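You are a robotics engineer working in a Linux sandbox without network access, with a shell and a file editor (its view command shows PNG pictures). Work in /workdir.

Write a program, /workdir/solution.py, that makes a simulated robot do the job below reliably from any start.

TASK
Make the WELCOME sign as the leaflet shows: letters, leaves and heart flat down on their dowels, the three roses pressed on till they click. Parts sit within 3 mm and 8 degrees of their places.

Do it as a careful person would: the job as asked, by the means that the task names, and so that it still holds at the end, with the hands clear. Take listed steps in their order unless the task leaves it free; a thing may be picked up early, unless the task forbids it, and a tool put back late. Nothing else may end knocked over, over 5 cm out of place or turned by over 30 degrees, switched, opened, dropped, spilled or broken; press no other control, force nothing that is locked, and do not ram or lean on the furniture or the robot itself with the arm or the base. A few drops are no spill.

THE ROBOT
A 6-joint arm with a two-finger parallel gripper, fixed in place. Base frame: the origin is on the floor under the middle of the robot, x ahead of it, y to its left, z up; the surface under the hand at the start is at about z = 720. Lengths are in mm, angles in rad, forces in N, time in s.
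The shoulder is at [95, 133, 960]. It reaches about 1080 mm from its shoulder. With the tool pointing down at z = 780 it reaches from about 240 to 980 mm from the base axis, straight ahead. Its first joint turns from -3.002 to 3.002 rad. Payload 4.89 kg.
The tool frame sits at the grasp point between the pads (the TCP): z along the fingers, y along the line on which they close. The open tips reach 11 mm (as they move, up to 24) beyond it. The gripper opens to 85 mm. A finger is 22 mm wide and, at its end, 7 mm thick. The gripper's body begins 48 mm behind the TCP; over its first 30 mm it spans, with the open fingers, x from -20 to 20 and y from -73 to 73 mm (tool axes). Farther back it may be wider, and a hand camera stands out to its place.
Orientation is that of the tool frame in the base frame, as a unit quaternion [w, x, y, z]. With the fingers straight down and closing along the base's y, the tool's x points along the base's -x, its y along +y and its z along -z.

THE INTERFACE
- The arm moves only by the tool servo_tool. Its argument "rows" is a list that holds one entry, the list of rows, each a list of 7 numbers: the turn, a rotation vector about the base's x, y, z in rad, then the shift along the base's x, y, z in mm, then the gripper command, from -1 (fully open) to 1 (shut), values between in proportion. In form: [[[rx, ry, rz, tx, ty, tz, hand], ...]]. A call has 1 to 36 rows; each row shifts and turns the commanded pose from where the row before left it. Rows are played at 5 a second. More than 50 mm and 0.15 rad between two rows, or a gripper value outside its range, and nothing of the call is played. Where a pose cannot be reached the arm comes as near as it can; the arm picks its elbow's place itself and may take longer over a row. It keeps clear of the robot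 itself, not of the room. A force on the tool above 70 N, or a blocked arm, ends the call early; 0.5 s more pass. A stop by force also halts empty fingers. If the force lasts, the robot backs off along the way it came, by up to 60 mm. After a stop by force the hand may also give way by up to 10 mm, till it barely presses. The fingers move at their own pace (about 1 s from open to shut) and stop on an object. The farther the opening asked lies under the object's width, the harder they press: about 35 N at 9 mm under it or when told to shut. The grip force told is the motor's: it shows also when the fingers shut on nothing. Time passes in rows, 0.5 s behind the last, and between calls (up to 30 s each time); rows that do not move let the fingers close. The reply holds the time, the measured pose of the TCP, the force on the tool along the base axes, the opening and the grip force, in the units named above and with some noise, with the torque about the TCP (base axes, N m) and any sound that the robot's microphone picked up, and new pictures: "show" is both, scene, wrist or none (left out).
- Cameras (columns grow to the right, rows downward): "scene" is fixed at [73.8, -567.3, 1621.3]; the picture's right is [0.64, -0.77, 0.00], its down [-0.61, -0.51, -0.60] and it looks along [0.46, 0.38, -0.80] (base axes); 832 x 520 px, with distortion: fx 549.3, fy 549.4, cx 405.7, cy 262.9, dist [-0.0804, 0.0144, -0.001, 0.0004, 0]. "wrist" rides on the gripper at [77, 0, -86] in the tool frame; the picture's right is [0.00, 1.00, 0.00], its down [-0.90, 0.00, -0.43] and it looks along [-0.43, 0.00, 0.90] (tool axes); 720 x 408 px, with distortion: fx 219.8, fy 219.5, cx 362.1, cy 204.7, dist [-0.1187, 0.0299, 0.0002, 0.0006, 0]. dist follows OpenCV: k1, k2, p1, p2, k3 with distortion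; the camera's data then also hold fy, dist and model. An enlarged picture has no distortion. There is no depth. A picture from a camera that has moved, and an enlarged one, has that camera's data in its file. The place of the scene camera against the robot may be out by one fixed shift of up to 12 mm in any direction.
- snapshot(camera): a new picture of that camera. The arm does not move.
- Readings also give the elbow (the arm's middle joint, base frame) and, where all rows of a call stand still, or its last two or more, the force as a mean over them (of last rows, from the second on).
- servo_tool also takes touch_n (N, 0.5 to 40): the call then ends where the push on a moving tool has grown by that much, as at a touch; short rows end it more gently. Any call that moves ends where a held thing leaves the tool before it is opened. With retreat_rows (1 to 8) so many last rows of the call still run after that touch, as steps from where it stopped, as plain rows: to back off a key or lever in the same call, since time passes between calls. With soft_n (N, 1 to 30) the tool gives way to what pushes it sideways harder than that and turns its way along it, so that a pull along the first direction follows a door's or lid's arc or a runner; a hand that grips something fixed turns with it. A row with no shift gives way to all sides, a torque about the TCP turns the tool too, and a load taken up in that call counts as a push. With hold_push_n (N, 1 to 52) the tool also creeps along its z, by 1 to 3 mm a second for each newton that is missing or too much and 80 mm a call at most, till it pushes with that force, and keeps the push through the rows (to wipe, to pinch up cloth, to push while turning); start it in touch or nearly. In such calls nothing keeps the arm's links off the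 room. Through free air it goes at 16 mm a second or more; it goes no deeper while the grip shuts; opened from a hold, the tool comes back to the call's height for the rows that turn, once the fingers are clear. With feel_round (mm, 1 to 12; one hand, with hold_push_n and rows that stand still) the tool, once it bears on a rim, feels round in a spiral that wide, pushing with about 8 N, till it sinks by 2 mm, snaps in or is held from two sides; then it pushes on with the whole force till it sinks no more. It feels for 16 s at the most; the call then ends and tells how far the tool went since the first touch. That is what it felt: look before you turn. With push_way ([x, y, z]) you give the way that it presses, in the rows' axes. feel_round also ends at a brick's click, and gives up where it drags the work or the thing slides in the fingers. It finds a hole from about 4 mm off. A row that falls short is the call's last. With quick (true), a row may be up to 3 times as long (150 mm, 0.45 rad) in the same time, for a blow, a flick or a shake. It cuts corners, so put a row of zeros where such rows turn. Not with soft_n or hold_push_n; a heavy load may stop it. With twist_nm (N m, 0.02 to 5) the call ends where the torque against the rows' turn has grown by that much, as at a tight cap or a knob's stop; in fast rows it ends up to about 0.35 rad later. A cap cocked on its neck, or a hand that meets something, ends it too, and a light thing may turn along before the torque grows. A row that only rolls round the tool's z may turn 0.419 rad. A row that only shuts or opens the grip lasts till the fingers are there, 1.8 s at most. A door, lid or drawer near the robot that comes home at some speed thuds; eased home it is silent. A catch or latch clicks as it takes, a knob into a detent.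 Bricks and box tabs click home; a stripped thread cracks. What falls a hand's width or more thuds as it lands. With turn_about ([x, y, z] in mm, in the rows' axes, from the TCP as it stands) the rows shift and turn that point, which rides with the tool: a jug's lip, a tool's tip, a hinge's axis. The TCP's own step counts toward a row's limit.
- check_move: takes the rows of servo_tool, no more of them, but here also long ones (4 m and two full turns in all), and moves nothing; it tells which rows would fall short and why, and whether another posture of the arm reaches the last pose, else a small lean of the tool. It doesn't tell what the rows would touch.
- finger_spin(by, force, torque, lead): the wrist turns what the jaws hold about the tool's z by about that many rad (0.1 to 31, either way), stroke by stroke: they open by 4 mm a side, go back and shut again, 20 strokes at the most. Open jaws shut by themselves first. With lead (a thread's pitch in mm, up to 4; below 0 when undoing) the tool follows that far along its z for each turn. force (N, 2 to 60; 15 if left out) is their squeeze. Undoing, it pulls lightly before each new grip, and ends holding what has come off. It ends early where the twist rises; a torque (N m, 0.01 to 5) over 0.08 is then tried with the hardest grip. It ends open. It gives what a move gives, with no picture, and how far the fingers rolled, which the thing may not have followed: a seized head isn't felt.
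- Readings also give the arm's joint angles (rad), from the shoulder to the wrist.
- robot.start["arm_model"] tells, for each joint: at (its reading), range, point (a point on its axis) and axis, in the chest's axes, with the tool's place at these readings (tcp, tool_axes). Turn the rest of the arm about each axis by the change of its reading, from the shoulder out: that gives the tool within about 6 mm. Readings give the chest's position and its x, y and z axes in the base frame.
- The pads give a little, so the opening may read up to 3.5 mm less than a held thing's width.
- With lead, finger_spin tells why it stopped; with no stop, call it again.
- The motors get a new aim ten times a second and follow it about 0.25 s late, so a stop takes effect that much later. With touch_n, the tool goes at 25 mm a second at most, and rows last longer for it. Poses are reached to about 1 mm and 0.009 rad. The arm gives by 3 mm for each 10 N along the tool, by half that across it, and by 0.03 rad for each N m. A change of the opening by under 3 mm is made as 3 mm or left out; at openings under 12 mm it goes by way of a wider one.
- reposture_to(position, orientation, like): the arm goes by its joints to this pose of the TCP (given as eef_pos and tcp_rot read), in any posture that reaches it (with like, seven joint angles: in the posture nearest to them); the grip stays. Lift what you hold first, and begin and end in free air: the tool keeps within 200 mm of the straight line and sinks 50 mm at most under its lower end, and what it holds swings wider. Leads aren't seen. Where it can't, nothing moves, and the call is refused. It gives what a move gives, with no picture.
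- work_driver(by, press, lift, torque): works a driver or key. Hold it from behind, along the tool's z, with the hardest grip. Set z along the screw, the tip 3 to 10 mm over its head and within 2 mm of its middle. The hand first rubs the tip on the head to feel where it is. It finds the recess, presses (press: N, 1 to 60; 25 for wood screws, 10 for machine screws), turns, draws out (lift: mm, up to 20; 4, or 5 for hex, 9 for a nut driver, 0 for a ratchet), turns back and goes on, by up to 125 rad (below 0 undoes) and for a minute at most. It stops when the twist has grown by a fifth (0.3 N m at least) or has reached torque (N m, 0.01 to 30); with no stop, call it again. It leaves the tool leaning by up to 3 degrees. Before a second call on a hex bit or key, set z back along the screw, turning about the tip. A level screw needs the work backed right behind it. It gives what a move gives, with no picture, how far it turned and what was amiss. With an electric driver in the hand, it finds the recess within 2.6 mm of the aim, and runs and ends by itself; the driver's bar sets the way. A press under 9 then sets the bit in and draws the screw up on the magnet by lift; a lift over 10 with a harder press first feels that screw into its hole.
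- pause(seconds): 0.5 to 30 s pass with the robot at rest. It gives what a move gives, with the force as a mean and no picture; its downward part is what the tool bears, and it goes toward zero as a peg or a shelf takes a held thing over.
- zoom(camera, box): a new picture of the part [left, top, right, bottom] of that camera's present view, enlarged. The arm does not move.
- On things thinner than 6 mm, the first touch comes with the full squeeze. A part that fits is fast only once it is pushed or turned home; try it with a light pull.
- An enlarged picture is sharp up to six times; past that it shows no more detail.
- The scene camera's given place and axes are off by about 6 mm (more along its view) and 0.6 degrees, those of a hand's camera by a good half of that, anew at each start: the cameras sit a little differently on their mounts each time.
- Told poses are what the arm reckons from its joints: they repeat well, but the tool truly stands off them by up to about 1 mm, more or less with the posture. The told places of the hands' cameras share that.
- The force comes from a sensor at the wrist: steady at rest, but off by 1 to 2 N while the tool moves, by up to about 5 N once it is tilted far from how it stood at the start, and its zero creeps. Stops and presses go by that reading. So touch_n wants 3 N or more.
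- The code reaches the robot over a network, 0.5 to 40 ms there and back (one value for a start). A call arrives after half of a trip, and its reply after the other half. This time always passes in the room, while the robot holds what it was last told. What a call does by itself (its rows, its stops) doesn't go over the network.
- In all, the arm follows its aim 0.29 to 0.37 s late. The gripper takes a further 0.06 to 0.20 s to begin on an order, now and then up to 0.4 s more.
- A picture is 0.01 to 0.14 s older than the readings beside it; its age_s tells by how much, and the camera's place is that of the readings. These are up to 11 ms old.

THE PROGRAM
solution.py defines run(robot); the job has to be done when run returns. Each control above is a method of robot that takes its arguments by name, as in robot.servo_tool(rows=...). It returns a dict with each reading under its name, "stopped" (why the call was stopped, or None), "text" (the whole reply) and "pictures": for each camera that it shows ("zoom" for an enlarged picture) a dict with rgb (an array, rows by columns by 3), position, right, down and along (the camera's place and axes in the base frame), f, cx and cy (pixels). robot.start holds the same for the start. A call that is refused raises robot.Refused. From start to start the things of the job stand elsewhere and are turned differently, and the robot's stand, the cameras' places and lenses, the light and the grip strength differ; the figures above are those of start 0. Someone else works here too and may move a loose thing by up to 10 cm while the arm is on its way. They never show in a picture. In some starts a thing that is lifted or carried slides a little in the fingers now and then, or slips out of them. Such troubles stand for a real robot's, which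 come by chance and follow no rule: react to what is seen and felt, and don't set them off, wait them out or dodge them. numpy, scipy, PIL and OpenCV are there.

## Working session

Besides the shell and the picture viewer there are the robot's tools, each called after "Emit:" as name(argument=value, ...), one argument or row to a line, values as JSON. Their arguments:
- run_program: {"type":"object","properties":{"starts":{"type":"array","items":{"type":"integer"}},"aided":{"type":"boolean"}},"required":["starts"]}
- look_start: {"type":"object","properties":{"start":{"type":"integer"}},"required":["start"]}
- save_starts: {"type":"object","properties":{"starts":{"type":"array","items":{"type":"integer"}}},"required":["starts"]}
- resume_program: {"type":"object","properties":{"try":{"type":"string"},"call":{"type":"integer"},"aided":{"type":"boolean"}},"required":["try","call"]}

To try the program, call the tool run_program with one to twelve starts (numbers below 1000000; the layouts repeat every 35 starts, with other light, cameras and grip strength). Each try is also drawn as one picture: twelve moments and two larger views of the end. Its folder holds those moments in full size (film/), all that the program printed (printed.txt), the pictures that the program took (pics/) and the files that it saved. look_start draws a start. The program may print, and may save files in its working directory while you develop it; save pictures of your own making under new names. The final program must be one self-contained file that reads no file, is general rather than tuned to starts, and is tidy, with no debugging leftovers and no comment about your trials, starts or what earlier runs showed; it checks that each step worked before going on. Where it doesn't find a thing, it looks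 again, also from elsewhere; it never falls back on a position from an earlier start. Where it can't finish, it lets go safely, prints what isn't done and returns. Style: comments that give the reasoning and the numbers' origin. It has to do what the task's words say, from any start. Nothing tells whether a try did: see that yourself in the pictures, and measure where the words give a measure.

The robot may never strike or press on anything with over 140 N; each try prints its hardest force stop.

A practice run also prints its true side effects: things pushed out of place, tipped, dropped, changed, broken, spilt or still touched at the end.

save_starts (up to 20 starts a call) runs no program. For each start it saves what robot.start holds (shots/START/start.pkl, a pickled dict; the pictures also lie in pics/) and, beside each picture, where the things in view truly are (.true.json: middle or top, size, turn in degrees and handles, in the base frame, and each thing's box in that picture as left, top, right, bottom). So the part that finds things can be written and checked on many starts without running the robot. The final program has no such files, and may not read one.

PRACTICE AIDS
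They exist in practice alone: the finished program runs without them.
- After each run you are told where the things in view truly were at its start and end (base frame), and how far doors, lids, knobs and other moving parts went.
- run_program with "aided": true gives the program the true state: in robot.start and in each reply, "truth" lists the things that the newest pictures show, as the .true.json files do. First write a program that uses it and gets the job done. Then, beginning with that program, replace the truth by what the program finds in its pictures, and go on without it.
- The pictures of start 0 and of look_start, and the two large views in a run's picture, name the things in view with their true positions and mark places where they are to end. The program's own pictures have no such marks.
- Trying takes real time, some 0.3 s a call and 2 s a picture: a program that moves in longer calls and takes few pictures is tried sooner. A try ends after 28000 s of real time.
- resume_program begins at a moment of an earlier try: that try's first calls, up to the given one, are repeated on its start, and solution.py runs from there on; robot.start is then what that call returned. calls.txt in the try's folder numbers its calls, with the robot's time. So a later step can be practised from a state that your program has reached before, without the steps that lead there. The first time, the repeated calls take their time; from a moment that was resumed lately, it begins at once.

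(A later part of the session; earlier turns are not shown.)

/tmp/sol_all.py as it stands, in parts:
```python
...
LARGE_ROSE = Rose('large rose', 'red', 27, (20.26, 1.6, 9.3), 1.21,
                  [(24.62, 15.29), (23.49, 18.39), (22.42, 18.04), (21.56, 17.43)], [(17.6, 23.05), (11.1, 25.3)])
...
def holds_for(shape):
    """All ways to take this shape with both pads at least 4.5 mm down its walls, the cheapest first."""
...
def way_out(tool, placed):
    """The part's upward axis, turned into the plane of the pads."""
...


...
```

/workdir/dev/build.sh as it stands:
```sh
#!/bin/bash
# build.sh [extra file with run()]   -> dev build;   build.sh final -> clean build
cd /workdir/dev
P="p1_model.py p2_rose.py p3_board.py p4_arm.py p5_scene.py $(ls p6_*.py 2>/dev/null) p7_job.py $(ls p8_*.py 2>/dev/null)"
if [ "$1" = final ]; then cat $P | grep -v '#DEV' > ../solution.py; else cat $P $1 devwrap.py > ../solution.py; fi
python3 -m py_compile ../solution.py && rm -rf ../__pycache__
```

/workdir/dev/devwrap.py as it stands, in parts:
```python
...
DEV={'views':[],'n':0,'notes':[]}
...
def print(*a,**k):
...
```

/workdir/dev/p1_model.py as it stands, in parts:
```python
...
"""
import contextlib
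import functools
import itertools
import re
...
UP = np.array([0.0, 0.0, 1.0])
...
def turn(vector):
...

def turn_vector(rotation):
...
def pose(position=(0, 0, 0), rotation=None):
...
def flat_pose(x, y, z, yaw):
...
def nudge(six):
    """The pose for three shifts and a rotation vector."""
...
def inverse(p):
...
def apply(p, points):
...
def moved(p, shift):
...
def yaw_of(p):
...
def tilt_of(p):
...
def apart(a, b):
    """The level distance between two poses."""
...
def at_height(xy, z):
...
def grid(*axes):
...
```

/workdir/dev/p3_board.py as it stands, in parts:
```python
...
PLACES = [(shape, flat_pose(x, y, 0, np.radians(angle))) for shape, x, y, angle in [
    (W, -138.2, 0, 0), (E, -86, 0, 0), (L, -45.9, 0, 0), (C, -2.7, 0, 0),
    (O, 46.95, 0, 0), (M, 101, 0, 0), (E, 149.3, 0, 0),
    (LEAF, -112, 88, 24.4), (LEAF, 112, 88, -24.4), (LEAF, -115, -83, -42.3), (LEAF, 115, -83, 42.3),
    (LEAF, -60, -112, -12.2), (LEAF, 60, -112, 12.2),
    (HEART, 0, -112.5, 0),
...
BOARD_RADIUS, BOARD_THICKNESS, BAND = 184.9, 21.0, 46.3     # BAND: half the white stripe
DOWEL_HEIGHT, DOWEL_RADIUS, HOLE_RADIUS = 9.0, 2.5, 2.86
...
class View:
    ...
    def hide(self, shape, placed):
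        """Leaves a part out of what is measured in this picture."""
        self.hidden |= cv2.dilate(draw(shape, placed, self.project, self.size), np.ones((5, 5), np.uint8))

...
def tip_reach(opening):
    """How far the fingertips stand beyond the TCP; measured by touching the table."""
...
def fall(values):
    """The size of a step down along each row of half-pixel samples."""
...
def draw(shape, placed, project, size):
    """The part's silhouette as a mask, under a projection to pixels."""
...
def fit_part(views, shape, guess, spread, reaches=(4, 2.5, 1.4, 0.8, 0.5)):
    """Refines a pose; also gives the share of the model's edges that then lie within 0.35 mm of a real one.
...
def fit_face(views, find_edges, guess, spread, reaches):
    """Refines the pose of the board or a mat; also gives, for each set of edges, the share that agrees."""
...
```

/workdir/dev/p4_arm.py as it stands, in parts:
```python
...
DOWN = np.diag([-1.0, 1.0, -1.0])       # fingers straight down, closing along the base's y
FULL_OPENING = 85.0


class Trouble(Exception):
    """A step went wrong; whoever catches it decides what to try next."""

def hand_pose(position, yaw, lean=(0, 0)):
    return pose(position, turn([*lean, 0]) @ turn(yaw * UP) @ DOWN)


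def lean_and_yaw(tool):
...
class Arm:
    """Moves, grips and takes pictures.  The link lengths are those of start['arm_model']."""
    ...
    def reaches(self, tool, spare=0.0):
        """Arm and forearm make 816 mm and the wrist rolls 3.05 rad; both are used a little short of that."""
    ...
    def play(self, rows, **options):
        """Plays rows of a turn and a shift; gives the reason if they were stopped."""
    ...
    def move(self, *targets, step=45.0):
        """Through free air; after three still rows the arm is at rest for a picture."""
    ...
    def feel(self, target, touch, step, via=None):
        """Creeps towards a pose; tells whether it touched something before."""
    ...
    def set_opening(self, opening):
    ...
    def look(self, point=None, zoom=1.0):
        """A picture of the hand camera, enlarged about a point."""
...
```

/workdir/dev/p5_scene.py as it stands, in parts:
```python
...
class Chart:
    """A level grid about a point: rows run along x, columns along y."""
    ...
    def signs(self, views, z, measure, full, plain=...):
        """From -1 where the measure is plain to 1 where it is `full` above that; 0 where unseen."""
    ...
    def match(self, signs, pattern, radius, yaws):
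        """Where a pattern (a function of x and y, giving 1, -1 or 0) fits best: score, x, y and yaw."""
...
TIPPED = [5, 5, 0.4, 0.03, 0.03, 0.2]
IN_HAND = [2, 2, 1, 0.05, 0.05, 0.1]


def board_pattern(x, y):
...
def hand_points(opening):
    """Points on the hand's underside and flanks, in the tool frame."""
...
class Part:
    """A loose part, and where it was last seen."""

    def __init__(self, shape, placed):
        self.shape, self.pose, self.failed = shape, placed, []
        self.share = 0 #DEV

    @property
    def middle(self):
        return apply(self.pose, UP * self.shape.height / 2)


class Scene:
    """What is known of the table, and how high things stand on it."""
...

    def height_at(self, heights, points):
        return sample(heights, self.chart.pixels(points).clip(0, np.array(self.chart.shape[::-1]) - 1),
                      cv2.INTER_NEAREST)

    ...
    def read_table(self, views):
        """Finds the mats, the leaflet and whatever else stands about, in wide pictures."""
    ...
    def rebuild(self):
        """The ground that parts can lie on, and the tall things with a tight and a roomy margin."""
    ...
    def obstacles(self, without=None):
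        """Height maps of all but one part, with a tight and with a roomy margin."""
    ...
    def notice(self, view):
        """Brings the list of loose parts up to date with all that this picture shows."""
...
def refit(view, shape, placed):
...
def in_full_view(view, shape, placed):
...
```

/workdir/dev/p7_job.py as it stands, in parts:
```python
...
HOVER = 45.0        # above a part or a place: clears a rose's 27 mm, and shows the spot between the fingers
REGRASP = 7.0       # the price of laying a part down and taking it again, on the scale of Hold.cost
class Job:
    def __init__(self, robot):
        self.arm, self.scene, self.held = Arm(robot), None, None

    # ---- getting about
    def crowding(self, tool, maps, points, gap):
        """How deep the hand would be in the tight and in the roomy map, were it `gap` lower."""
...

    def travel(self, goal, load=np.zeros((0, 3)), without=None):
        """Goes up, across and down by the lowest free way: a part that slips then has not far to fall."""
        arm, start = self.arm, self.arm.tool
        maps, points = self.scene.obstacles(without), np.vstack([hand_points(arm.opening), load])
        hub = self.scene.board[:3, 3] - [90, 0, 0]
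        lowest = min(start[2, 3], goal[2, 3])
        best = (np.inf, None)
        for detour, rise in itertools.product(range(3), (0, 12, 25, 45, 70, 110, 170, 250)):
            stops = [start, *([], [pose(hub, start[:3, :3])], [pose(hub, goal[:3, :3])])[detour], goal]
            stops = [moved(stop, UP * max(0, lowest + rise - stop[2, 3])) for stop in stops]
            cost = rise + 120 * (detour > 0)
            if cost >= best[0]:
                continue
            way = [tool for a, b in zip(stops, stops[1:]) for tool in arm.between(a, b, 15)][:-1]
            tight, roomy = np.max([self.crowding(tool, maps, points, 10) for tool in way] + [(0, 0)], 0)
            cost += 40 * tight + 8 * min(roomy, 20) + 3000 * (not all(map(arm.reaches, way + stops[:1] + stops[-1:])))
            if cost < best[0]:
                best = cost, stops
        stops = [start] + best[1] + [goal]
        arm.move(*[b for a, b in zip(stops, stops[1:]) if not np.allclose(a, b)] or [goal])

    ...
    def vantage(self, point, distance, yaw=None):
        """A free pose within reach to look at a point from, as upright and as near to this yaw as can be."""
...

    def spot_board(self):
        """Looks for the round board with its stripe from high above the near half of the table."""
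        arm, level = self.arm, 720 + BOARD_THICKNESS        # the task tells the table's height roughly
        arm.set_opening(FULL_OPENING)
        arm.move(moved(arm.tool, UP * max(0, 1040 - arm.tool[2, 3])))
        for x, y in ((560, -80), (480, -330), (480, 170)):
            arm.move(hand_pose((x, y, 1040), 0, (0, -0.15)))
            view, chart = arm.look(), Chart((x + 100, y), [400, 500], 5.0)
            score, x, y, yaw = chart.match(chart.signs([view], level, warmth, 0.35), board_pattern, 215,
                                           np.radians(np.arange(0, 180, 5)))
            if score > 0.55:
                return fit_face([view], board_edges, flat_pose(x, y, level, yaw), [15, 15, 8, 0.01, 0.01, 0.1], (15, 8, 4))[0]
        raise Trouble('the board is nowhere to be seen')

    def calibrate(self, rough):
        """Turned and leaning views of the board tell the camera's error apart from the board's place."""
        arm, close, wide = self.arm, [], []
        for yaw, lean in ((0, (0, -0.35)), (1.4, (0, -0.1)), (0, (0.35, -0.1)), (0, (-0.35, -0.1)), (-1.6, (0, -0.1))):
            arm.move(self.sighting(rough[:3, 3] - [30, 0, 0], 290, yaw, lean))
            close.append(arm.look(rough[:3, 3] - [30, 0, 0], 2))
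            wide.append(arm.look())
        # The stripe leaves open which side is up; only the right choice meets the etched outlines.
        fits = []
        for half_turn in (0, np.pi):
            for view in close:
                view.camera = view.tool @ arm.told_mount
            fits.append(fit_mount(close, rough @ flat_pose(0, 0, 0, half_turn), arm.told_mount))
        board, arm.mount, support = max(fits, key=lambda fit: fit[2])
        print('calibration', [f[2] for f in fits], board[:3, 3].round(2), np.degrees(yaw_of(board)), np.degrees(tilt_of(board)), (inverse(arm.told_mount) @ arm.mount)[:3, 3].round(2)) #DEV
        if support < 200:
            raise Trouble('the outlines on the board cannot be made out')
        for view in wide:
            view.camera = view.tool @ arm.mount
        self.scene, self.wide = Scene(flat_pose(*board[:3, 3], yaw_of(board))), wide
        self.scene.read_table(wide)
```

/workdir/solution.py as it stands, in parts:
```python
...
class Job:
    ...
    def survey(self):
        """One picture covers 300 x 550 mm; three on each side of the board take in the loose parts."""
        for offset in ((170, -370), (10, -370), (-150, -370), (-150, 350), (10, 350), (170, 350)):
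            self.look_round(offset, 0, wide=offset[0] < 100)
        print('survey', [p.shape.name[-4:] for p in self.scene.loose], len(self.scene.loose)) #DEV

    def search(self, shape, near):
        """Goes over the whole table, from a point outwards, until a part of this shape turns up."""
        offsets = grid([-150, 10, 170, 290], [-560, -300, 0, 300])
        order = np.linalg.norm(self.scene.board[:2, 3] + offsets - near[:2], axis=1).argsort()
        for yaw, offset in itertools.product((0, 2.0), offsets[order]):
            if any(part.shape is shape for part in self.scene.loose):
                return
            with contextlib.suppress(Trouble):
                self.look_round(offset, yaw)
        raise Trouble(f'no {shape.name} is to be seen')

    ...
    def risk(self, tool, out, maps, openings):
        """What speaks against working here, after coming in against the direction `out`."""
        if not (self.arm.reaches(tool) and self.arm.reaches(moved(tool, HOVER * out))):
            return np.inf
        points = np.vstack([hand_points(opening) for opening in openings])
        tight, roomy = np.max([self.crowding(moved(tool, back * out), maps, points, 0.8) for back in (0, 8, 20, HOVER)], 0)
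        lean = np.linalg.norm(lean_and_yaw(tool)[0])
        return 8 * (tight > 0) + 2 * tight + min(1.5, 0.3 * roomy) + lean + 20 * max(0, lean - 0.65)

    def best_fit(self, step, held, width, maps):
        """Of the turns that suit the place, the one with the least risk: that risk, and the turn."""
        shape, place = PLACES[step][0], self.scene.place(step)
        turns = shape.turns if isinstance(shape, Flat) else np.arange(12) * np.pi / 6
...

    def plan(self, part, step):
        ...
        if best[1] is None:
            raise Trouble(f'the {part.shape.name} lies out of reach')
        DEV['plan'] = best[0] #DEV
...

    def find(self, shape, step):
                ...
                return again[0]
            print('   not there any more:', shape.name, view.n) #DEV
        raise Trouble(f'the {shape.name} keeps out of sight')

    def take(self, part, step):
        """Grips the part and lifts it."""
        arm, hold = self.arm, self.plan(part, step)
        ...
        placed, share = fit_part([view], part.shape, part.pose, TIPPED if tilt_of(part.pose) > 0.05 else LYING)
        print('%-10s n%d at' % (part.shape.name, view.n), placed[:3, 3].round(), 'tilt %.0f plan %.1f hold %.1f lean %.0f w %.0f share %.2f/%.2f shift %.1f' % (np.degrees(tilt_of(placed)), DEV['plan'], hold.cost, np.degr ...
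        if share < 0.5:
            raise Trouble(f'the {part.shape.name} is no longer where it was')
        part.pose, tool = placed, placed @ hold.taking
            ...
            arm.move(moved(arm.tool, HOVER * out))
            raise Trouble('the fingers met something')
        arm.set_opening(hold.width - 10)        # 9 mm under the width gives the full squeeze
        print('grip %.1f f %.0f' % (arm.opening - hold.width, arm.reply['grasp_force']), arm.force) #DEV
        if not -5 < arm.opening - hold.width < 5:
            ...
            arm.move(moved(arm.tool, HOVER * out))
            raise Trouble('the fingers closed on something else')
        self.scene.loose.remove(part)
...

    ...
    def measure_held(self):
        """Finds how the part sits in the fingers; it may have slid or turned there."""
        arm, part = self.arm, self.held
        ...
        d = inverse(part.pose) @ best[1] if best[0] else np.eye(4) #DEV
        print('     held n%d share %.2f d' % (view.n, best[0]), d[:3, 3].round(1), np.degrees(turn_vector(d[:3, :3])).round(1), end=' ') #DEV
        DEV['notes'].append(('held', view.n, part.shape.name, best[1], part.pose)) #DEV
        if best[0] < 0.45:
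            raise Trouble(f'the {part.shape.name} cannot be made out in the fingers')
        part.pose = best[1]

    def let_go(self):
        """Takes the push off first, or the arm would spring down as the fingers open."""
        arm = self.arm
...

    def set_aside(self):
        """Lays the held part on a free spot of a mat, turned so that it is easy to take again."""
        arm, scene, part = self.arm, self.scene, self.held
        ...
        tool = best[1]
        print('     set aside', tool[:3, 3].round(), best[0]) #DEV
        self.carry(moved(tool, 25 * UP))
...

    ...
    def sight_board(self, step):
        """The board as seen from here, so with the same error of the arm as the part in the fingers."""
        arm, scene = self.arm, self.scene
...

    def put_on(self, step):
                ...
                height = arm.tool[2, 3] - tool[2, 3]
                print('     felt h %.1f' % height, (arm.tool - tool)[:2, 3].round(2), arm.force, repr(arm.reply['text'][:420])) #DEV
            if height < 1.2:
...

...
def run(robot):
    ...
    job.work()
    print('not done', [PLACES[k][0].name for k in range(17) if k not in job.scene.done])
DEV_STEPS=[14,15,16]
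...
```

```bash
cd /workdir/dev; python3 - <<'E'
s=open('p7_job.py').read()
s=s.replace("""        self.arm, self.scene, self.held = Arm(robot), None, None
""","""        self.arm, self.scene, self.wide = Arm(robot), None, []
        self.held, self.gripped = None, 0.0     # the part in the fingers (its pose in the tool frame), and their opening
""")
s=s.replace('''        """Goes up, across and down by the lowest free way: a part that slips then has not far to fall."""
        arm, start = self.arm, self.arm.tool
        maps, points = self.scene.obstacles(without), np.vstack([hand_points(arm.opening), load])
''','''        """Goes up, across and down by the lowest way that is free, wherever the parts may have been moved."""
        arm, start = self.arm, self.arm.tool
        maps = np.maximum(self.scene.obstacles(), self.scene.board[2, 3] + LARGE_ROSE.height)
        points = np.vstack([hand_points(arm.opening), load])
''').replace("load=np.zeros((0, 3)), without=None):","load=np.zeros((0, 3))):")
a=s.index('    def spot_board(self)'); b=s.index('    def calibrate(')
s=s[:a]+'''    def match_board(self, centre, level, yaws):
        """Looks for the round board with its stripe in a wide picture; None if it is not there."""
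        view, chart = self.arm.look(), Chart(centre, [400, 500], 5.0)
        score, x, y, yaw = chart.match(chart.signs([view], level, warmth, 0.35), board_pattern, 215, yaws)
        if score < 0.5:
            return None
        return fit_face([view], board_edges, flat_pose(x, y, level, yaw), [15, 15, 8, 0.01, 0.01, 0.1], (15, 8, 4))[0]

    def spot_board(self):
        """Looks from high above the near half of the table, then from either side."""
        arm, level = self.arm, 720 + BOARD_THICKNESS        # the task tells the table's height roughly
        arm.set_opening(FULL_OPENING)
        arm.move(moved(arm.tool, UP * max(0, 1040 - arm.tool[2, 3])))
        for x, y in ((560, -80), (480, -330), (480, 170)):
            arm.move(hand_pose((x, y, 1040), 0, (0, -0.15)))
            board = self.match_board((x + 100, y), level, np.radians(np.arange(0, 180, 5)))
            if board is not None:
                return board
        raise Trouble('the board is nowhere to be seen')

'''+s[b:]
s=s.replace("""        arm, close, wide = self.arm, [], []
""","""        arm, close, wide = self.arm, [], self.wide
""").replace("self.scene, self.wide = Scene(flat_pose(*board[:3, 3], yaw_of(board))), wide","self.scene = Scene(flat_pose(*board[:3, 3], yaw_of(board)))")
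open('p7_job.py','w').write(s)
s=open('p5_scene.py').read()
s=s.replace('''    def height_at(self''','''    def follow(self, board):
        """Takes over a new place of the board; it slides at a few newtons."""
        self.board = flat_pose(*board[:2, 3], self.board[2, 3], yaw_of(board))
        self.loose = [part for part in self.loose if all(apart(part.pose, self.place(step)) > 10 for step in self.done)]
        self.rebuild()

    def on_board(self, part):
        return apart(part.pose, self.board) < BOARD_RADIUS

    def seats(self, step, placed):
        """Whether a part in this pose is down on that step's dowels; beside or upon them it is 9 mm out or more."""
        shape, off = PLACES[step][0], inverse(self.place(step)) @ placed
        holes = apply(off, at_height(shape.holes, 0))
        miss = min(abs(holes - at_height(shape.holes, 0) @ turn(angle * UP).T).max() for angle in shape.turns)
        return miss < 4 and tilt_of(off) < 0.1

    def height_at(self''')
open('p5_scene.py','w').write(s)
s=open('p4_arm.py').read()
s=s.replace('''def hand_pose(''','''class Missing(Trouble):
    """A part is nowhere on the table; trying again would not help."""


def hand_pose(''')
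open('p4_arm.py','w').write(s)
E
cat > p8_work.py <<'E'

    def look_round(self, point, yaw=None, wide=False):
        """Notes the parts about a point."""
        point = at_height(point[:2], self.scene.table)
        self.travel(self.vantage(point, 330, yaw))
        if wide:
            self.wide.append(self.arm.look())
            self.scene.read_table(self.wide)
        self.scene.notice(self.arm.look(point, 1.9))

    def survey(self):
        """One picture covers 300 x 550 mm; three on each side of the board take in the loose parts."""
        for offset in ((170, -370), (10, -370), (-150, -370), (-150, 350), (10, 350), (170, 350)):
            self.look_round(self.scene.board[:2, 3] + offset, 0, wide=offset[0] < 100)
        print('survey', len(self.scene.loose), [(p.shape.name[-4:], round(p.share, 2)) for p in self.scene.loose if p.share < .8], 'mats', len(self.scene.mats), 'leaflet', self.scene.leaflet is not None) #DEV

    def search(self, shape, near):
        """Goes over the whole table, from a point outwards, until a part of this shape turns up."""
        spots = self.scene.board[:2, 3] + grid([-150, 10, 170, 290], [-560, -300, 0, 300])
        spots = [near, near] + sorted(spots, key=lambda spot: np.linalg.norm(spot - near[:2]))
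        for first, (k, spot) in itertools.product((0, 1), enumerate(spots)):
            if any(part.shape is shape for part in self.scene.loose):
                return
            with contextlib.suppress(Trouble):
                self.look_round(spot, (-0.8, 1.6)[(first + k) % 2])
        raise Missing(f'no {shape.name} is to be seen')

    def sight_board(self, point):
        """The board as seen from here, so with the same error of the arm as the part in the fingers."""
        arm, scene = self.arm, self.scene
        view = arm.look(point, 1.3)
        if self.held:
            view.hide(self.held.shape, view.tool @ self.held.pose)
        for step in scene.done:
            view.hide(PLACES[step][0], scene.place(step))
        edges = functools.partial(board_edges, covered=list(scene.done))
        board, shares = fit_face([view], edges, scene.board, [3, 3, 0.3, 0.002, 0.002, 0.02], (8, 4, 2.4, 1.2, 0.8))
        d = inverse(scene.board) @ board #DEV
        print('| board n%d' % view.n, np.round(shares, 2), d[:3, 3].round(1), np.degrees(turn_vector(d[:3, :3])).round(1)) #DEV
        DEV['notes'].append(('board', view.n, board, set(scene.done))) #DEV
        if min(shares[:2]) < 0.4:       # of the rim and of the stripe
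            return None
        scene.follow(board)
        return board

    def refind_board(self):
        """Someone may have moved it."""
        scene = self.scene
        self.carry(self.vantage(scene.board[:3, 3], 380))
        board = self.match_board(scene.board[:2, 3], scene.board[2, 3], yaw_of(scene.board) + np.arange(-0.8, 0.8, 0.08))
        if board is not None:
            scene.follow(board)
        if self.sight_board(scene.board[:3, 3]) is None:
            raise Trouble('the board cannot be made out')

    # ---- taking a part

    def risk(self, tool, out, maps, openings):
        """What speaks against working here, after coming in against the direction `out`."""
        if not (self.arm.reaches(tool) and self.arm.reaches(moved(tool, HOVER * out))):
            return np.inf
        points = np.vstack([hand_points(opening) for opening in openings])
        tight, roomy = np.max([self.crowding(moved(tool, back * out), maps, points, 0.8) for back in (0, 8, 20, HOVER)], 0)
        lean = np.linalg.norm(lean_and_yaw(tool)[0])
        return 8 * (tight > 0) + 2 * tight + min(1.5, 0.3 * roomy) + lean + 20 * max(0, lean - 0.65)

    def best_fit(self, step, held, width, maps):
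        """Of the turns that suit the place, the one with the least risk: that risk, and the turn."""
        shape, place = PLACES[step][0], self.scene.place(step)
        turns = shape.turns if isinstance(shape, Flat) else np.arange(12) * np.pi / 6
        return min((self.risk(place @ flat_pose(0, 0, 0, angle) @ held, UP, maps, (width, width + 7)), angle)
                   for angle in turns)

    def plan(self, part, step):
        """The safest hold and its cost; one that does not also suit the board costs a second grasp."""
        maps, best = self.scene.obstacles(part), (np.inf, None)
        placing_maps = self.scene.obstacles(part)
        for hold in holds_for(part.shape):
            if hold.cost >= best[0]:
                break
            tool = part.pose @ hold.taking
            cost = hold.cost + self.risk(tool, way_out(tool, part.pose), maps, (hold.width, hold.opening))
            cost += 3 * sum(np.allclose(hold.taking, other.taking, atol=0.3) for other in part.tried)
            if cost < best[0]:
                cost += min(REGRASP, self.best_fit(step, hold.held, hold.width, maps)[0])
                if cost < best[0]:
                    best = cost, hold
        return best

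    def hold_for(self, part, step):
        cost, hold = self.plan(part, step)
        DEV['plan'] = cost #DEV
        if hold is None:
            raise Trouble(f'the {part.shape.name} lies out of reach')
        return hold

    def find(self, step):
        """The part that is best taken for this step, seen afresh from close by: it may have been moved."""
        scene, shape = self.scene, PLACES[step][0]
        near = self.arm.tool[:3, 3]
        for _ in range(4):
            self.search(shape, near)
            part = min((part for part in scene.loose if part.shape is shape),
                       key=lambda part: (not scene.on_board(part), self.plan(part, step)[0] + len(part.tried)))
            near, hold = part.middle, self.plan(part, step)[1]
            self.travel(self.vantage(near, 210, hold and lean_and_yaw(part.pose @ hold.taking)[1]))
            scene.loose.remove(part)
            view = self.arm.look(near, 2.2)
            scene.notice(view)
            for other in scene.loose:
                if other.shape is shape and np.linalg.norm(other.middle - near) < 15:
                    other.tried = part.tried
                    return other
            print('   not there any more:', shape.name, view.n, near) #DEV
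        raise Trouble(f'the {shape.name} keeps out of sight')

    def take(self, part, step):
        """Grips the part and lifts it."""
        arm, hold = self.arm, self.hold_for(part, step)
        part.tried.append(hold)
        tool = part.pose @ hold.taking
        out = way_out(tool, part.pose)
        self.travel(moved(tool, HOVER * out))
        arm.set_opening(hold.opening)
        # Seen with the hand turned as for the grasp, the arm's own error drops out.
        view = arm.look(part.middle, 3.5)
        placed, share = refit(view, part.shape, part.pose)
        print('%-10s n%d at' % (part.shape.name, view.n), placed[:3, 3].round(), 'tilt %.0f plan %.1f hold %.1f lean %.0f w %.0f share %.2f/%.2f shift %.1f' % (np.degrees(tilt_of(placed)), DEV['plan'], hold.cost, np.degrees(np.linalg.norm(lean_and_yaw(tool)[0])), hold.width, part.share, share, apart(placed, part.pose)), end=' ') #DEV
        DEV['notes'].append(('take', view.n, part.shape.name, placed)) #DEV
        if share < 0.5:
            raise Trouble(f'the {part.shape.name} is no longer where it was')
        part.pose, tool = placed, placed @ hold.taking
        if arm.feel(tool, 6, 5, via=moved(tool, 22 * out)):
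            arm.move(moved(arm.tool, HOVER * out))
            raise Trouble('the fingers met something')
        arm.set_opening(hold.width - 10)        # 9 mm under the width gives the full squeeze
        print('grip %.1f f %.0f' % (arm.opening - hold.width, arm.reply['grasp_force']), arm.force) #DEV
        if abs(arm.opening - hold.width) > 5:
            arm.set_opening(max(hold.opening, arm.opening + 5))
            arm.move(moved(arm.tool, HOVER * out))
            raise Trouble('the fingers closed on something else')
        self.scene.loose.remove(part)
        self.held, self.gripped = Part(part.shape, inverse(hold.held)), arm.opening
        self.held.tried = part.tried
        arm.move(moved(arm.tool, 12 * out), moved(arm.tool, 12 * out + 30 * UP), step=15)

    def carry(self, goal):
        self.travel(goal, *([apply(self.held.pose, self.held.shape.points[::4])] if self.held else []))

    def measure_held(self):
        """Finds how the part sits in the fingers; it may have slid or turned there."""
        arm, part = self.arm, self.held
        view = arm.look(apply(arm.tool, part.middle), 3.2)
        middle, best = pose(part.middle), (0.0, None)
        for x, z, pitch in sorted(grid([0, -6, 6], [0, -5, 5], [0, -0.3, 0.3, -0.6, 0.6]), key=lambda v: abs(v) @ [1, 1, 20]):
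            guess = middle @ nudge([x, 0, z, 0, pitch, 0]) @ inverse(middle) @ part.pose
            placed, share = fit_part([view], part.shape, view.tool @ guess, IN_HAND)
            if share > best[0]:
                best = share, inverse(view.tool) @ placed
            if best[0] > 0.7:
                break
        d = inverse(part.pose) @ best[1] if best[0] else np.eye(4) #DEV
        print('     held n%d share %.2f d' % (view.n, best[0]), d[:3, 3].round(1), np.degrees(turn_vector(d[:3, :3])).round(1), end=' ') #DEV
        DEV['notes'].append(('held', view.n, part.shape.name, best[1], part.pose)) #DEV
        if best[0] < 0.45:
            raise Trouble(f'the {part.shape.name} cannot be made out in the fingers')
        before, part.pose = part.middle, best[1]
        # One picture tells the distance to 1.5 mm only.  Short of a clear slide, the grasp knows it better.
        sunk = (before - part.middle) @ part.pose[:3, 2]
        if abs(sunk) < 2.3:
            self.correct_depth(0.7 * sunk)

    def correct_depth(self, rise):
        """Shifts the held part's pose along the line of sight, which leaves its picture the same."""
        part = self.held
        ray = part.middle - self.arm.mount[:3, 3]
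        part.pose = moved(part.pose, ray * rise / (ray @ part.pose[:3, 2]))

    def let_go(self):
        """Takes the push off first, or the arm would spring down as the fingers open."""
        arm = self.arm
        if arm.force[2] > 5:
            arm.move(moved(arm.tool, UP * arm.force[2] * GIVE))
        out = way_out(arm.tool, arm.tool @ self.held.pose)
        self.held = None
        arm.set_opening(arm.opening + 9)
        arm.move(moved(arm.tool, HOVER * out), step=15)
        arm.set_opening(FULL_OPENING)

    def set_aside(self):
        """Lays the held part on a free spot of a mat, turned so that it is easy to take again."""
        arm, scene, part = self.arm, self.scene, self.held
        maps, options = scene.obstacles(), []
        for mat in scene.mats:
            for spot in apply(mat, at_height(grid(np.arange(-100, 101, 20), np.arange(-70, 71, 20)), 0)):
                room = min([np.linalg.norm(other.middle[:2] - spot[:2]) for other in scene.loose] + [90])
                options.append((np.linalg.norm(spot[:2] - arm.tool[:2, 3]) / 40 + (90 - room) / 2.5, *spot))
        best = (np.inf, None)
        for cost, *spot in sorted(options)[:12]:
            for yaw in yaw_of(scene.board) + np.arange(8) * np.pi / 4:
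                tool = flat_pose(*spot, yaw) @ inverse(part.pose)
                risk = cost + self.risk(tool, UP, maps, (arm.opening + 9,))
                if risk < best[0]:
                    best = risk, tool
        tool = best[1]
        print('     set aside', tool[:3, 3].round(), best[0]) #DEV
        self.carry(moved(tool, HOVER * UP))
        arm.feel(moved(tool, -12 * UP), 4, 3)
        part.pose = flat_pose(*(arm.tool @ part.pose)[:2, 3], best[1][2, 3], 0) if False else arm.tool @ part.pose
        held, self.held = part, Part(part.shape, inverse(arm.tool) @ part.pose)
        scene.loose.append(held)
        self.let_go()

    # ---- putting it on the board

    def stage(self, place):
        """The tool pose, near a place, that shows the held part against the bare strip beside the letters."""
        tool = self.scene.board @ moved(place, HOVER * UP) @ inverse(self.held.pose)
        eye, middle = (tool @ self.arm.mount)[:3, 3], apply(tool, self.held.middle)
        behind = eye + (middle - eye) * (self.scene.board[2, 3] - eye[2]) / (middle - eye)[2]
        goal = moved(tool, apply(self.scene.board, [0.9 * place[0, 3], 66 if place[1, 3] > 10 else -66, 0]) - behind)
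        return goal if self.arm.reaches(goal) else tool

    def lower(self, seat):
        """Lowers the held part until it touches; gives its height above the seat."""
        arm, tool = self.arm, seat @ inverse(self.held.pose)
        start = max(DOWEL_HEIGHT + 4, arm.tool[2, 3] - tool[2, 3] + 3)
        arm.move(moved(arm.tool, 3 * UP), moved(tool, start * UP), step=30)
        if not arm.feel(moved(tool, (DOWEL_HEIGHT + 4) * UP), 5, 5):
            arm.feel(moved(tool, -3.5 * UP), 5, 1.5)
        print('     lower n%d h %.1f' % (DEV['n'], arm.tool[2, 3] - tool[2, 3]), (arm.tool - tool)[:2, 3].round(2), arm.force, arm.reply['moment'], arm.clicks) #DEV
        return arm.tool[2, 3] - tool[2, 3]

    def insert(self, seat):
        """Gets the held part down over its dowels.  Their tips guide it from 1.3 mm off."""
        arm, down = self.arm, DOWEL_HEIGHT / 2
        height = self.lower(seat)
        if abs(height - DOWEL_HEIGHT) < 4:
            # It stands on the tips, which tells how low it truly hangs, and so where it is.
            self.correct_depth(DOWEL_HEIGHT - height)
            height = self.lower(seat)
        if abs(height - DOWEL_HEIGHT) < 4:
            top = arm.tool[2, 3]
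            arm.play([np.zeros(6)] * 10, hold_push_n=10, feel_round=3, push_way=[0, 0, -1])
            height += arm.tool[2, 3] - top
            print('     felt h %.1f' % height, arm.reply.get('the tool went since the first touch'), arm.force) #DEV
        return height < down

    def put_on(self, step):
        """Puts the held part on its dowels and lets go; tells whether the hold allowed that."""
        arm, scene, part = self.arm, self.scene, self.held
        for _ in range(4):
            risk, angle = self.best_fit(step, inverse(part.pose), arm.opening, scene.obstacles())
            if risk > REGRASP:
                print('     risk', risk) #DEV
                return False
            place = PLACES[step][1] @ flat_pose(0, 0, 0, angle)
            self.carry(self.stage(place))
            self.measure_held()
            board = self.sight_board(scene.place(step)[:3, 3])
            if board is None:
                self.refind_board()
                continue
            if self.risk(board @ place @ inverse(part.pose), UP, scene.obstacles(), (arm.opening, arm.opening + 7)) > REGRASP:
                continue
            if self.insert(board @ place):
                self.let_go()
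                return True
            arm.move(moved(arm.tool, HOVER * UP), step=15)
        return False

    def sits(self, step, view):
        """Whether this picture shows the part at its place, flat on the board."""
        scene, shape, view = self.scene, PLACES[step][0], copy.copy(view)
        for other in scene.done - {step}:
            view.hide(PLACES[other][0], scene.place(other))
        turns = (0,) if isinstance(shape, Flat) else (0, 0.3, 0.6)
        placed, share = max((fit_part([view], shape, scene.place(step) @ flat_pose(0, 0, 0, angle), SEATED) for angle in turns),
                            key=lambda fit: fit[1])
        off = inverse(scene.place(step)) @ placed #DEV
        print('     sits %d n%d share %.2f' % (step, view.n, share), off[:3, 3].round(1), np.degrees(turn_vector(off[:3, :3])).round(1)) #DEV
        return share > 0.5 and scene.seats(step, placed)

    def press(self, step):
        """Presses on a rose's middle with the shut fingers, 4 N harder each time, until it clicks."""
        arm, scene = self.arm, self.scene
        top = apply(scene.place(step), UP * (PLACES[step][0].height + tip_reach(0)))
        maps, yaw = scene.obstacles(), lean_and_yaw(arm.tool)[1]
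        tools = [hand_pose(top, yaw + swing) for swing in sorted(np.arange(-6, 6) * np.pi / 6, key=abs)]
        tool = min(tools, key=lambda tool: self.risk(moved(tool, 10 * UP), UP, maps, (0,)))
        self.travel(moved(tool, 35 * UP))
        arm.set_opening(0)
        clicks = arm.clicks
        arm.feel(moved(tool, -5 * UP), 4, 2.5)
        while arm.clicks <= clicks and arm.force[2] < 46 and arm.tool[2, 3] > tool[2, 3] - 5:
            print('       press h %.1f' % (arm.tool[2, 3] - tool[2, 3]), arm.force, arm.reply['moment']) #DEV
            arm.move(moved(arm.tool, -4 * GIVE * UP))
        print('     pressed h %.1f' % (arm.tool[2, 3] - tool[2, 3]), arm.force, arm.clicks) #DEV
        arm.move(moved(arm.tool, UP * (HOVER + arm.force[2] * GIVE)), step=15)
        arm.set_opening(FULL_OPENING)

    def roses(self):
        return [step for step in sorted(self.scene.done, reverse=True) if isinstance(PLACES[step][0], Rose)]

    def fasten_roses(self):
        """Presses the roses on the board, the newest first, until each has given its click."""
        for step in self.roses():
            if self.arm.clicks < len(self.roses()):
                self.press(step)

    # ---- the whole job

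    def recover(self):
        """After trouble: empty fingers, clear of everything, and a look for what may have fallen."""
        arm = self.arm
        for _ in range(3):
            with contextlib.suppress(Trouble):
                arm.play([np.zeros(6)] * 5)
                spot, fallen = arm.tool[:3, 3], self.held and arm.opening < self.gripped - 4
                print('   recover at', spot, 'opening', arm.opening, self.gripped, 'fallen', bool(fallen)) #DEV
                arm.move(moved(arm.tool, 30 * UP), step=15)
                if self.held and not fallen:
                    return self.set_aside()
                self.held = None
                arm.set_opening(FULL_OPENING)
                return self.look_round(spot) if fallen else None

    def attempt(self, step):
        """One go at a step; tells whether the part is then seen at its place."""
        arm, scene = self.arm, self.scene
        part = self.find(step)
        if scene.seats(step, part.pose):
            scene.loose.remove(part)
            return True
        self.take(part, step)
        if not self.put_on(step):
            self.set_aside()
            return False
        if self.sits(step, arm.look(apply(scene.place(step), UP * part.shape.height / 2), 3.2)):
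            return True
        self.refind_board()
        self.look_round(scene.place(step)[:3, 3])
        return False

    def do_step(self, step):
        for _ in range(8):
            try:
                if step in self.scene.done or self.attempt(step):
                    self.scene.done.add(step)
                    return self.fasten_roses()
            except Missing as trouble:
                return print(trouble)
            except Trouble as trouble:
                print(f'{PLACES[step][0].name}: {trouble}')
                self.recover()

    def inspect(self):
        """Looks the sign over from above, and forgets the steps that do not hold."""
        scene, unseen = self.scene, set(self.scene.done)
        self.refind_board()
        while unseen:
            step = min(unseen)
            point = scene.place(step)[:3, 3]
            self.travel(self.vantage(point, 240))
            view = self.arm.look(point, 2)
            good = {k for k in unseen if in_full_view(view, PLACES[k][0], scene.place(k)) and self.sits(k, view)}
            if step not in good:
                scene.done.remove(step)
                scene.notice(view)
            unseen -= good | {step}

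    def work(self):
        self.calibrate(self.spot_board())
        self.survey()
        for _ in range(3):
            for step in range(len(PLACES)):
                if step not in DEV.get('steps', [step]): continue #DEV
                self.do_step(step)
            self.inspect()
            if len(self.scene.done) == len(PLACES):
                return
            if len(self.scene.done) >= len(DEV.get('steps', PLACES)): return #DEV


def run(robot):
    job = Job(robot)
    DEV['job'] = job #DEV
    job.work()
    print('not done', [PLACES[k][0].name for k in range(17) if k not in job.scene.done], job.arm.clicks)
E
python3 - <<'E'
import os
os.chdir('/workdir/dev')
def sub(f,a,b):
    s=open(f).read(); assert s.count(a)>=1,(f,a); open(f,'w').write(s.replace(a,b))
sub('p8_work.py',"        placing_maps = self.scene.obstacles(part)\n","")
sub('p8_work.py',"""        part.pose = flat_pose(*(arm.tool @ part.pose)[:2, 3], best[1][2, 3], 0) if False else arm.tool @ part.pose
        held, self.held = part, Part(part.shape, inverse(arm.tool) @ part.pose)
        scene.loose.append(held)
""","""        scene.loose.append(Part(part.shape, arm.tool @ part.pose, part.tried))
""")
sub('p8_work.py',"""Part(part.shape, inverse(hold.held)), arm.opening
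        self.held.tried = part.tried
""","""Part(part.shape, inverse(hold.held), part.tried), arm.opening
""")
sub('p5_scene.py','''    """A loose part, and where it was last seen."""

    def __init__(self, shape, placed):
        self.shape, self.pose, self.failed = shape, placed, []''','''    """A loose part, where it was last seen, and the holds that were tried on it."""

    def __init__(self, shape, placed, tried=()):
        self.shape, self.pose, self.tried = shape, placed, list(tried)''')
sub('p5_scene.py',"IN_HAND = [2, 2, 1, 0.05, 0.05, 0.1]\n","IN_HAND = [2, 2, 1, 0.05, 0.05, 0.1]\nSEATED = [1, 1, 0.3, 0.02, 0.02, 0.1]\n")
sub('p1_model.py',"import contextlib\n","import contextlib\nimport copy\n")
sub('p3_board.py',"self.hidden |= cv2.dilate(draw(shape, placed, self.project, self.size), np.ones((5, 5), np.uint8))","self.hidden = self.hidden | cv2.dilate(draw(shape, placed, self.project, self.size), np.ones((5, 5), np.uint8))")
sub('p4_arm.py',"FULL_OPENING = 85.0\n","FULL_OPENING = 85.0\nGIVE = 0.4      # mm that the arm yields for each newton of a push; measured on the board\n")
E
echo "" > x_all.py; ./build.sh x_all.py
```

```text
(no output)
```

Emit:
run_program(
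  starts=[0,1],
)

```text
start 0: the program ran to its end; ended at 859 s after 433 calls; force stops 0; side effects: none; picture: runs/009_start0/film.png
truly, at the start (base frame, mm): round sign board middle [640.0, -65.0, 735.0], turned -90.0 degrees; wooden letter w middle [607.0, 196.0, 736.0], turned -93.0 degrees; wooden letter e middle [759.0, 260.0, 732.0], turned -176.0 degrees; wooden letter l middle [435.0, 240.0, 731.0], turned 69.0 degrees; wooden letter c middle [691.0, 324.0, 736.0], turned 8.0 degrees; wooden letter o middle [599.0, 355.0, 736.0], turned -68.0 degrees; wooden letter m middle [490.0, 389.0, 733.0], turned 112.0 degrees; wooden letter e middle [697.0, 200.0, 736.0], turned -84.0 degrees; wooden leaf middle [800.0, -319.0, 726.0], turned 95.0 degrees; wooden leaf middle [628.0, -487.0, 735.0], turned -77.0 degrees; wooden leaf middle [725.0, -542.0, 726.0], turned -170.0 degrees; wooden leaf middle [668.0, -310.0, 735.0], turned 149.0 degrees; wooden leaf middle [446.0, -380.0, 731.0], turned -171.0 degrees; wooden leaf middle [589.0, -573.0, 726.0], turned -146.0 degrees; wooden heart middle [574.0, 284.0, 735.0], turned 9.0 degrees; large rose middle [605.0, -390.0, 742.0], turned 0.0 degrees
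truly, at the end (base frame, mm): round sign board middle [640.0, -65.0, 735.0], turned -90.0 degrees; wooden letter w middle [640.0, 74.0, 748.0], turned -90.0 degrees; wooden letter e middle [640.0, -215.0, 748.0], turned -90.0 degrees; wooden letter l middle [640.0, -18.0, 748.0], turned -90.0 degrees; wooden letter c middle [640.0, -62.0, 748.0], turned -90.0 degrees; wooden letter o middle [640.0, -112.0, 748.0], turned 90.0 degrees; wooden letter m middle [640.0, -166.0, 748.0], turned -90.0 degrees; wooden letter e middle [639.0, 21.0, 748.0], turned -90.0 degrees; wooden leaf middle [528.0, -125.0, 747.0], turned -78.0 degrees; wooden leaf middle [557.0, -179.0, 747.0], turned 132.0 degrees; wooden leaf middle [728.0, -176.0, 747.0], turned 66.0 degrees; wooden leaf middle [728.0, 47.0, 747.0], turned -66.0 degrees; wooden leaf middle [528.0, -4.0, 747.0], turned 78.0 degrees; wooden leaf middle [557.0, 51.0, 747.0], turned 47.0 degrees; wooden heart middle [528.0, -65.0, 747.0], turned -90.0 degrees; large rose middle [758.0, -65.0, 755.0], turned -106.0 degrees
real 955 cpu 93 calls 433 pics 126 clock 859.1 done 17

start 1: the program ran to its end; ended at 1121 s after 567 calls; force stops 0; side effects: none; picture: runs/009_start1/film.png
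truly, at the start (base frame, mm): round sign board middle [724.0, -169.0, 735.0], turned -90.0 degrees; wooden letter w middle [695.0, 96.0, 736.0], turned -96.0 degrees; wooden letter e middle [580.0, 90.0, 736.0], turned 14.0 degrees; wooden letter l middle [536.0, 190.0, 733.0], turned -119.0 degrees; wooden letter c middle [780.0, 136.0, 736.0], turned -59.0 degrees; wooden letter o middle [824.0, 298.0, 732.0], turned 117.0 degrees; wooden letter m middle [973.0, 150.0, 727.0], turned -127.0 degrees; wooden letter e middle [887.0, 63.0, 727.0], turned -125.0 degrees; wooden leaf middle [923.0, -427.0, 726.0], turned -76.0 degrees; wooden leaf middle [777.0, -532.0, 735.0], turned -173.0 degrees; wooden leaf middle [850.0, -536.0, 733.0], turned 107.0 degrees; wooden leaf middle [705.0, -417.0, 735.0], turned -91.0 degrees; wooden leaf middle [736.0, -589.0, 735.0], turned 55.0 degrees; wooden leaf middle [587.0, -558.0, 735.0], turned 19.0 degrees; wooden heart middle [697.0, 169.0, 735.0], turned -93.0 degrees; large rose middle [705.0, -490.0, 742.0], turned 0.0 degrees
truly, at the end (base frame, mm): round sign board middle [725.0, -169.0, 735.0], turned -90.0 degrees; wooden letter w middle [724.0, -30.0, 748.0], turned -89.0 degrees; wooden letter e middle [724.0, -83.0, 748.0], turned -89.0 degrees; wooden letter l middle [725.0, -123.0, 748.0], turned -89.0 degrees; wooden letter c middle [725.0, -166.0, 748.0], turned -90.0 degrees; wooden letter o middle [725.0, -216.0, 748.0], turned -90.0 degrees; wooden letter m middle [726.0, -270.0, 748.0], turned -90.0 degrees; wooden letter e middle [727.0, -318.0, 748.0], turned -90.0 degrees; wooden leaf middle [612.0, -110.0, 747.0], turned 78.0 degrees; wooden leaf middle [643.0, -284.0, 747.0], turned 133.0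 degrees; wooden leaf middle [851.0, -536.0, 733.0], turned 107.0 degrees; wooden leaf middle [812.0, -57.0, 747.0], turned 115.0 degrees; wooden leaf middle [641.0, -55.0, 747.0], turned -131.0 degrees; wooden leaf middle [814.0, -281.0, 747.0], turned -114.0 degrees; wooden heart middle [613.0, -170.0, 747.0], turned -90.0 degrees; large rose middle [843.0, -168.0, 755.0], turned -107.0 degrees
real 1191 cpu 145 calls 567 pics 164 clock 1120.9 done 16
```

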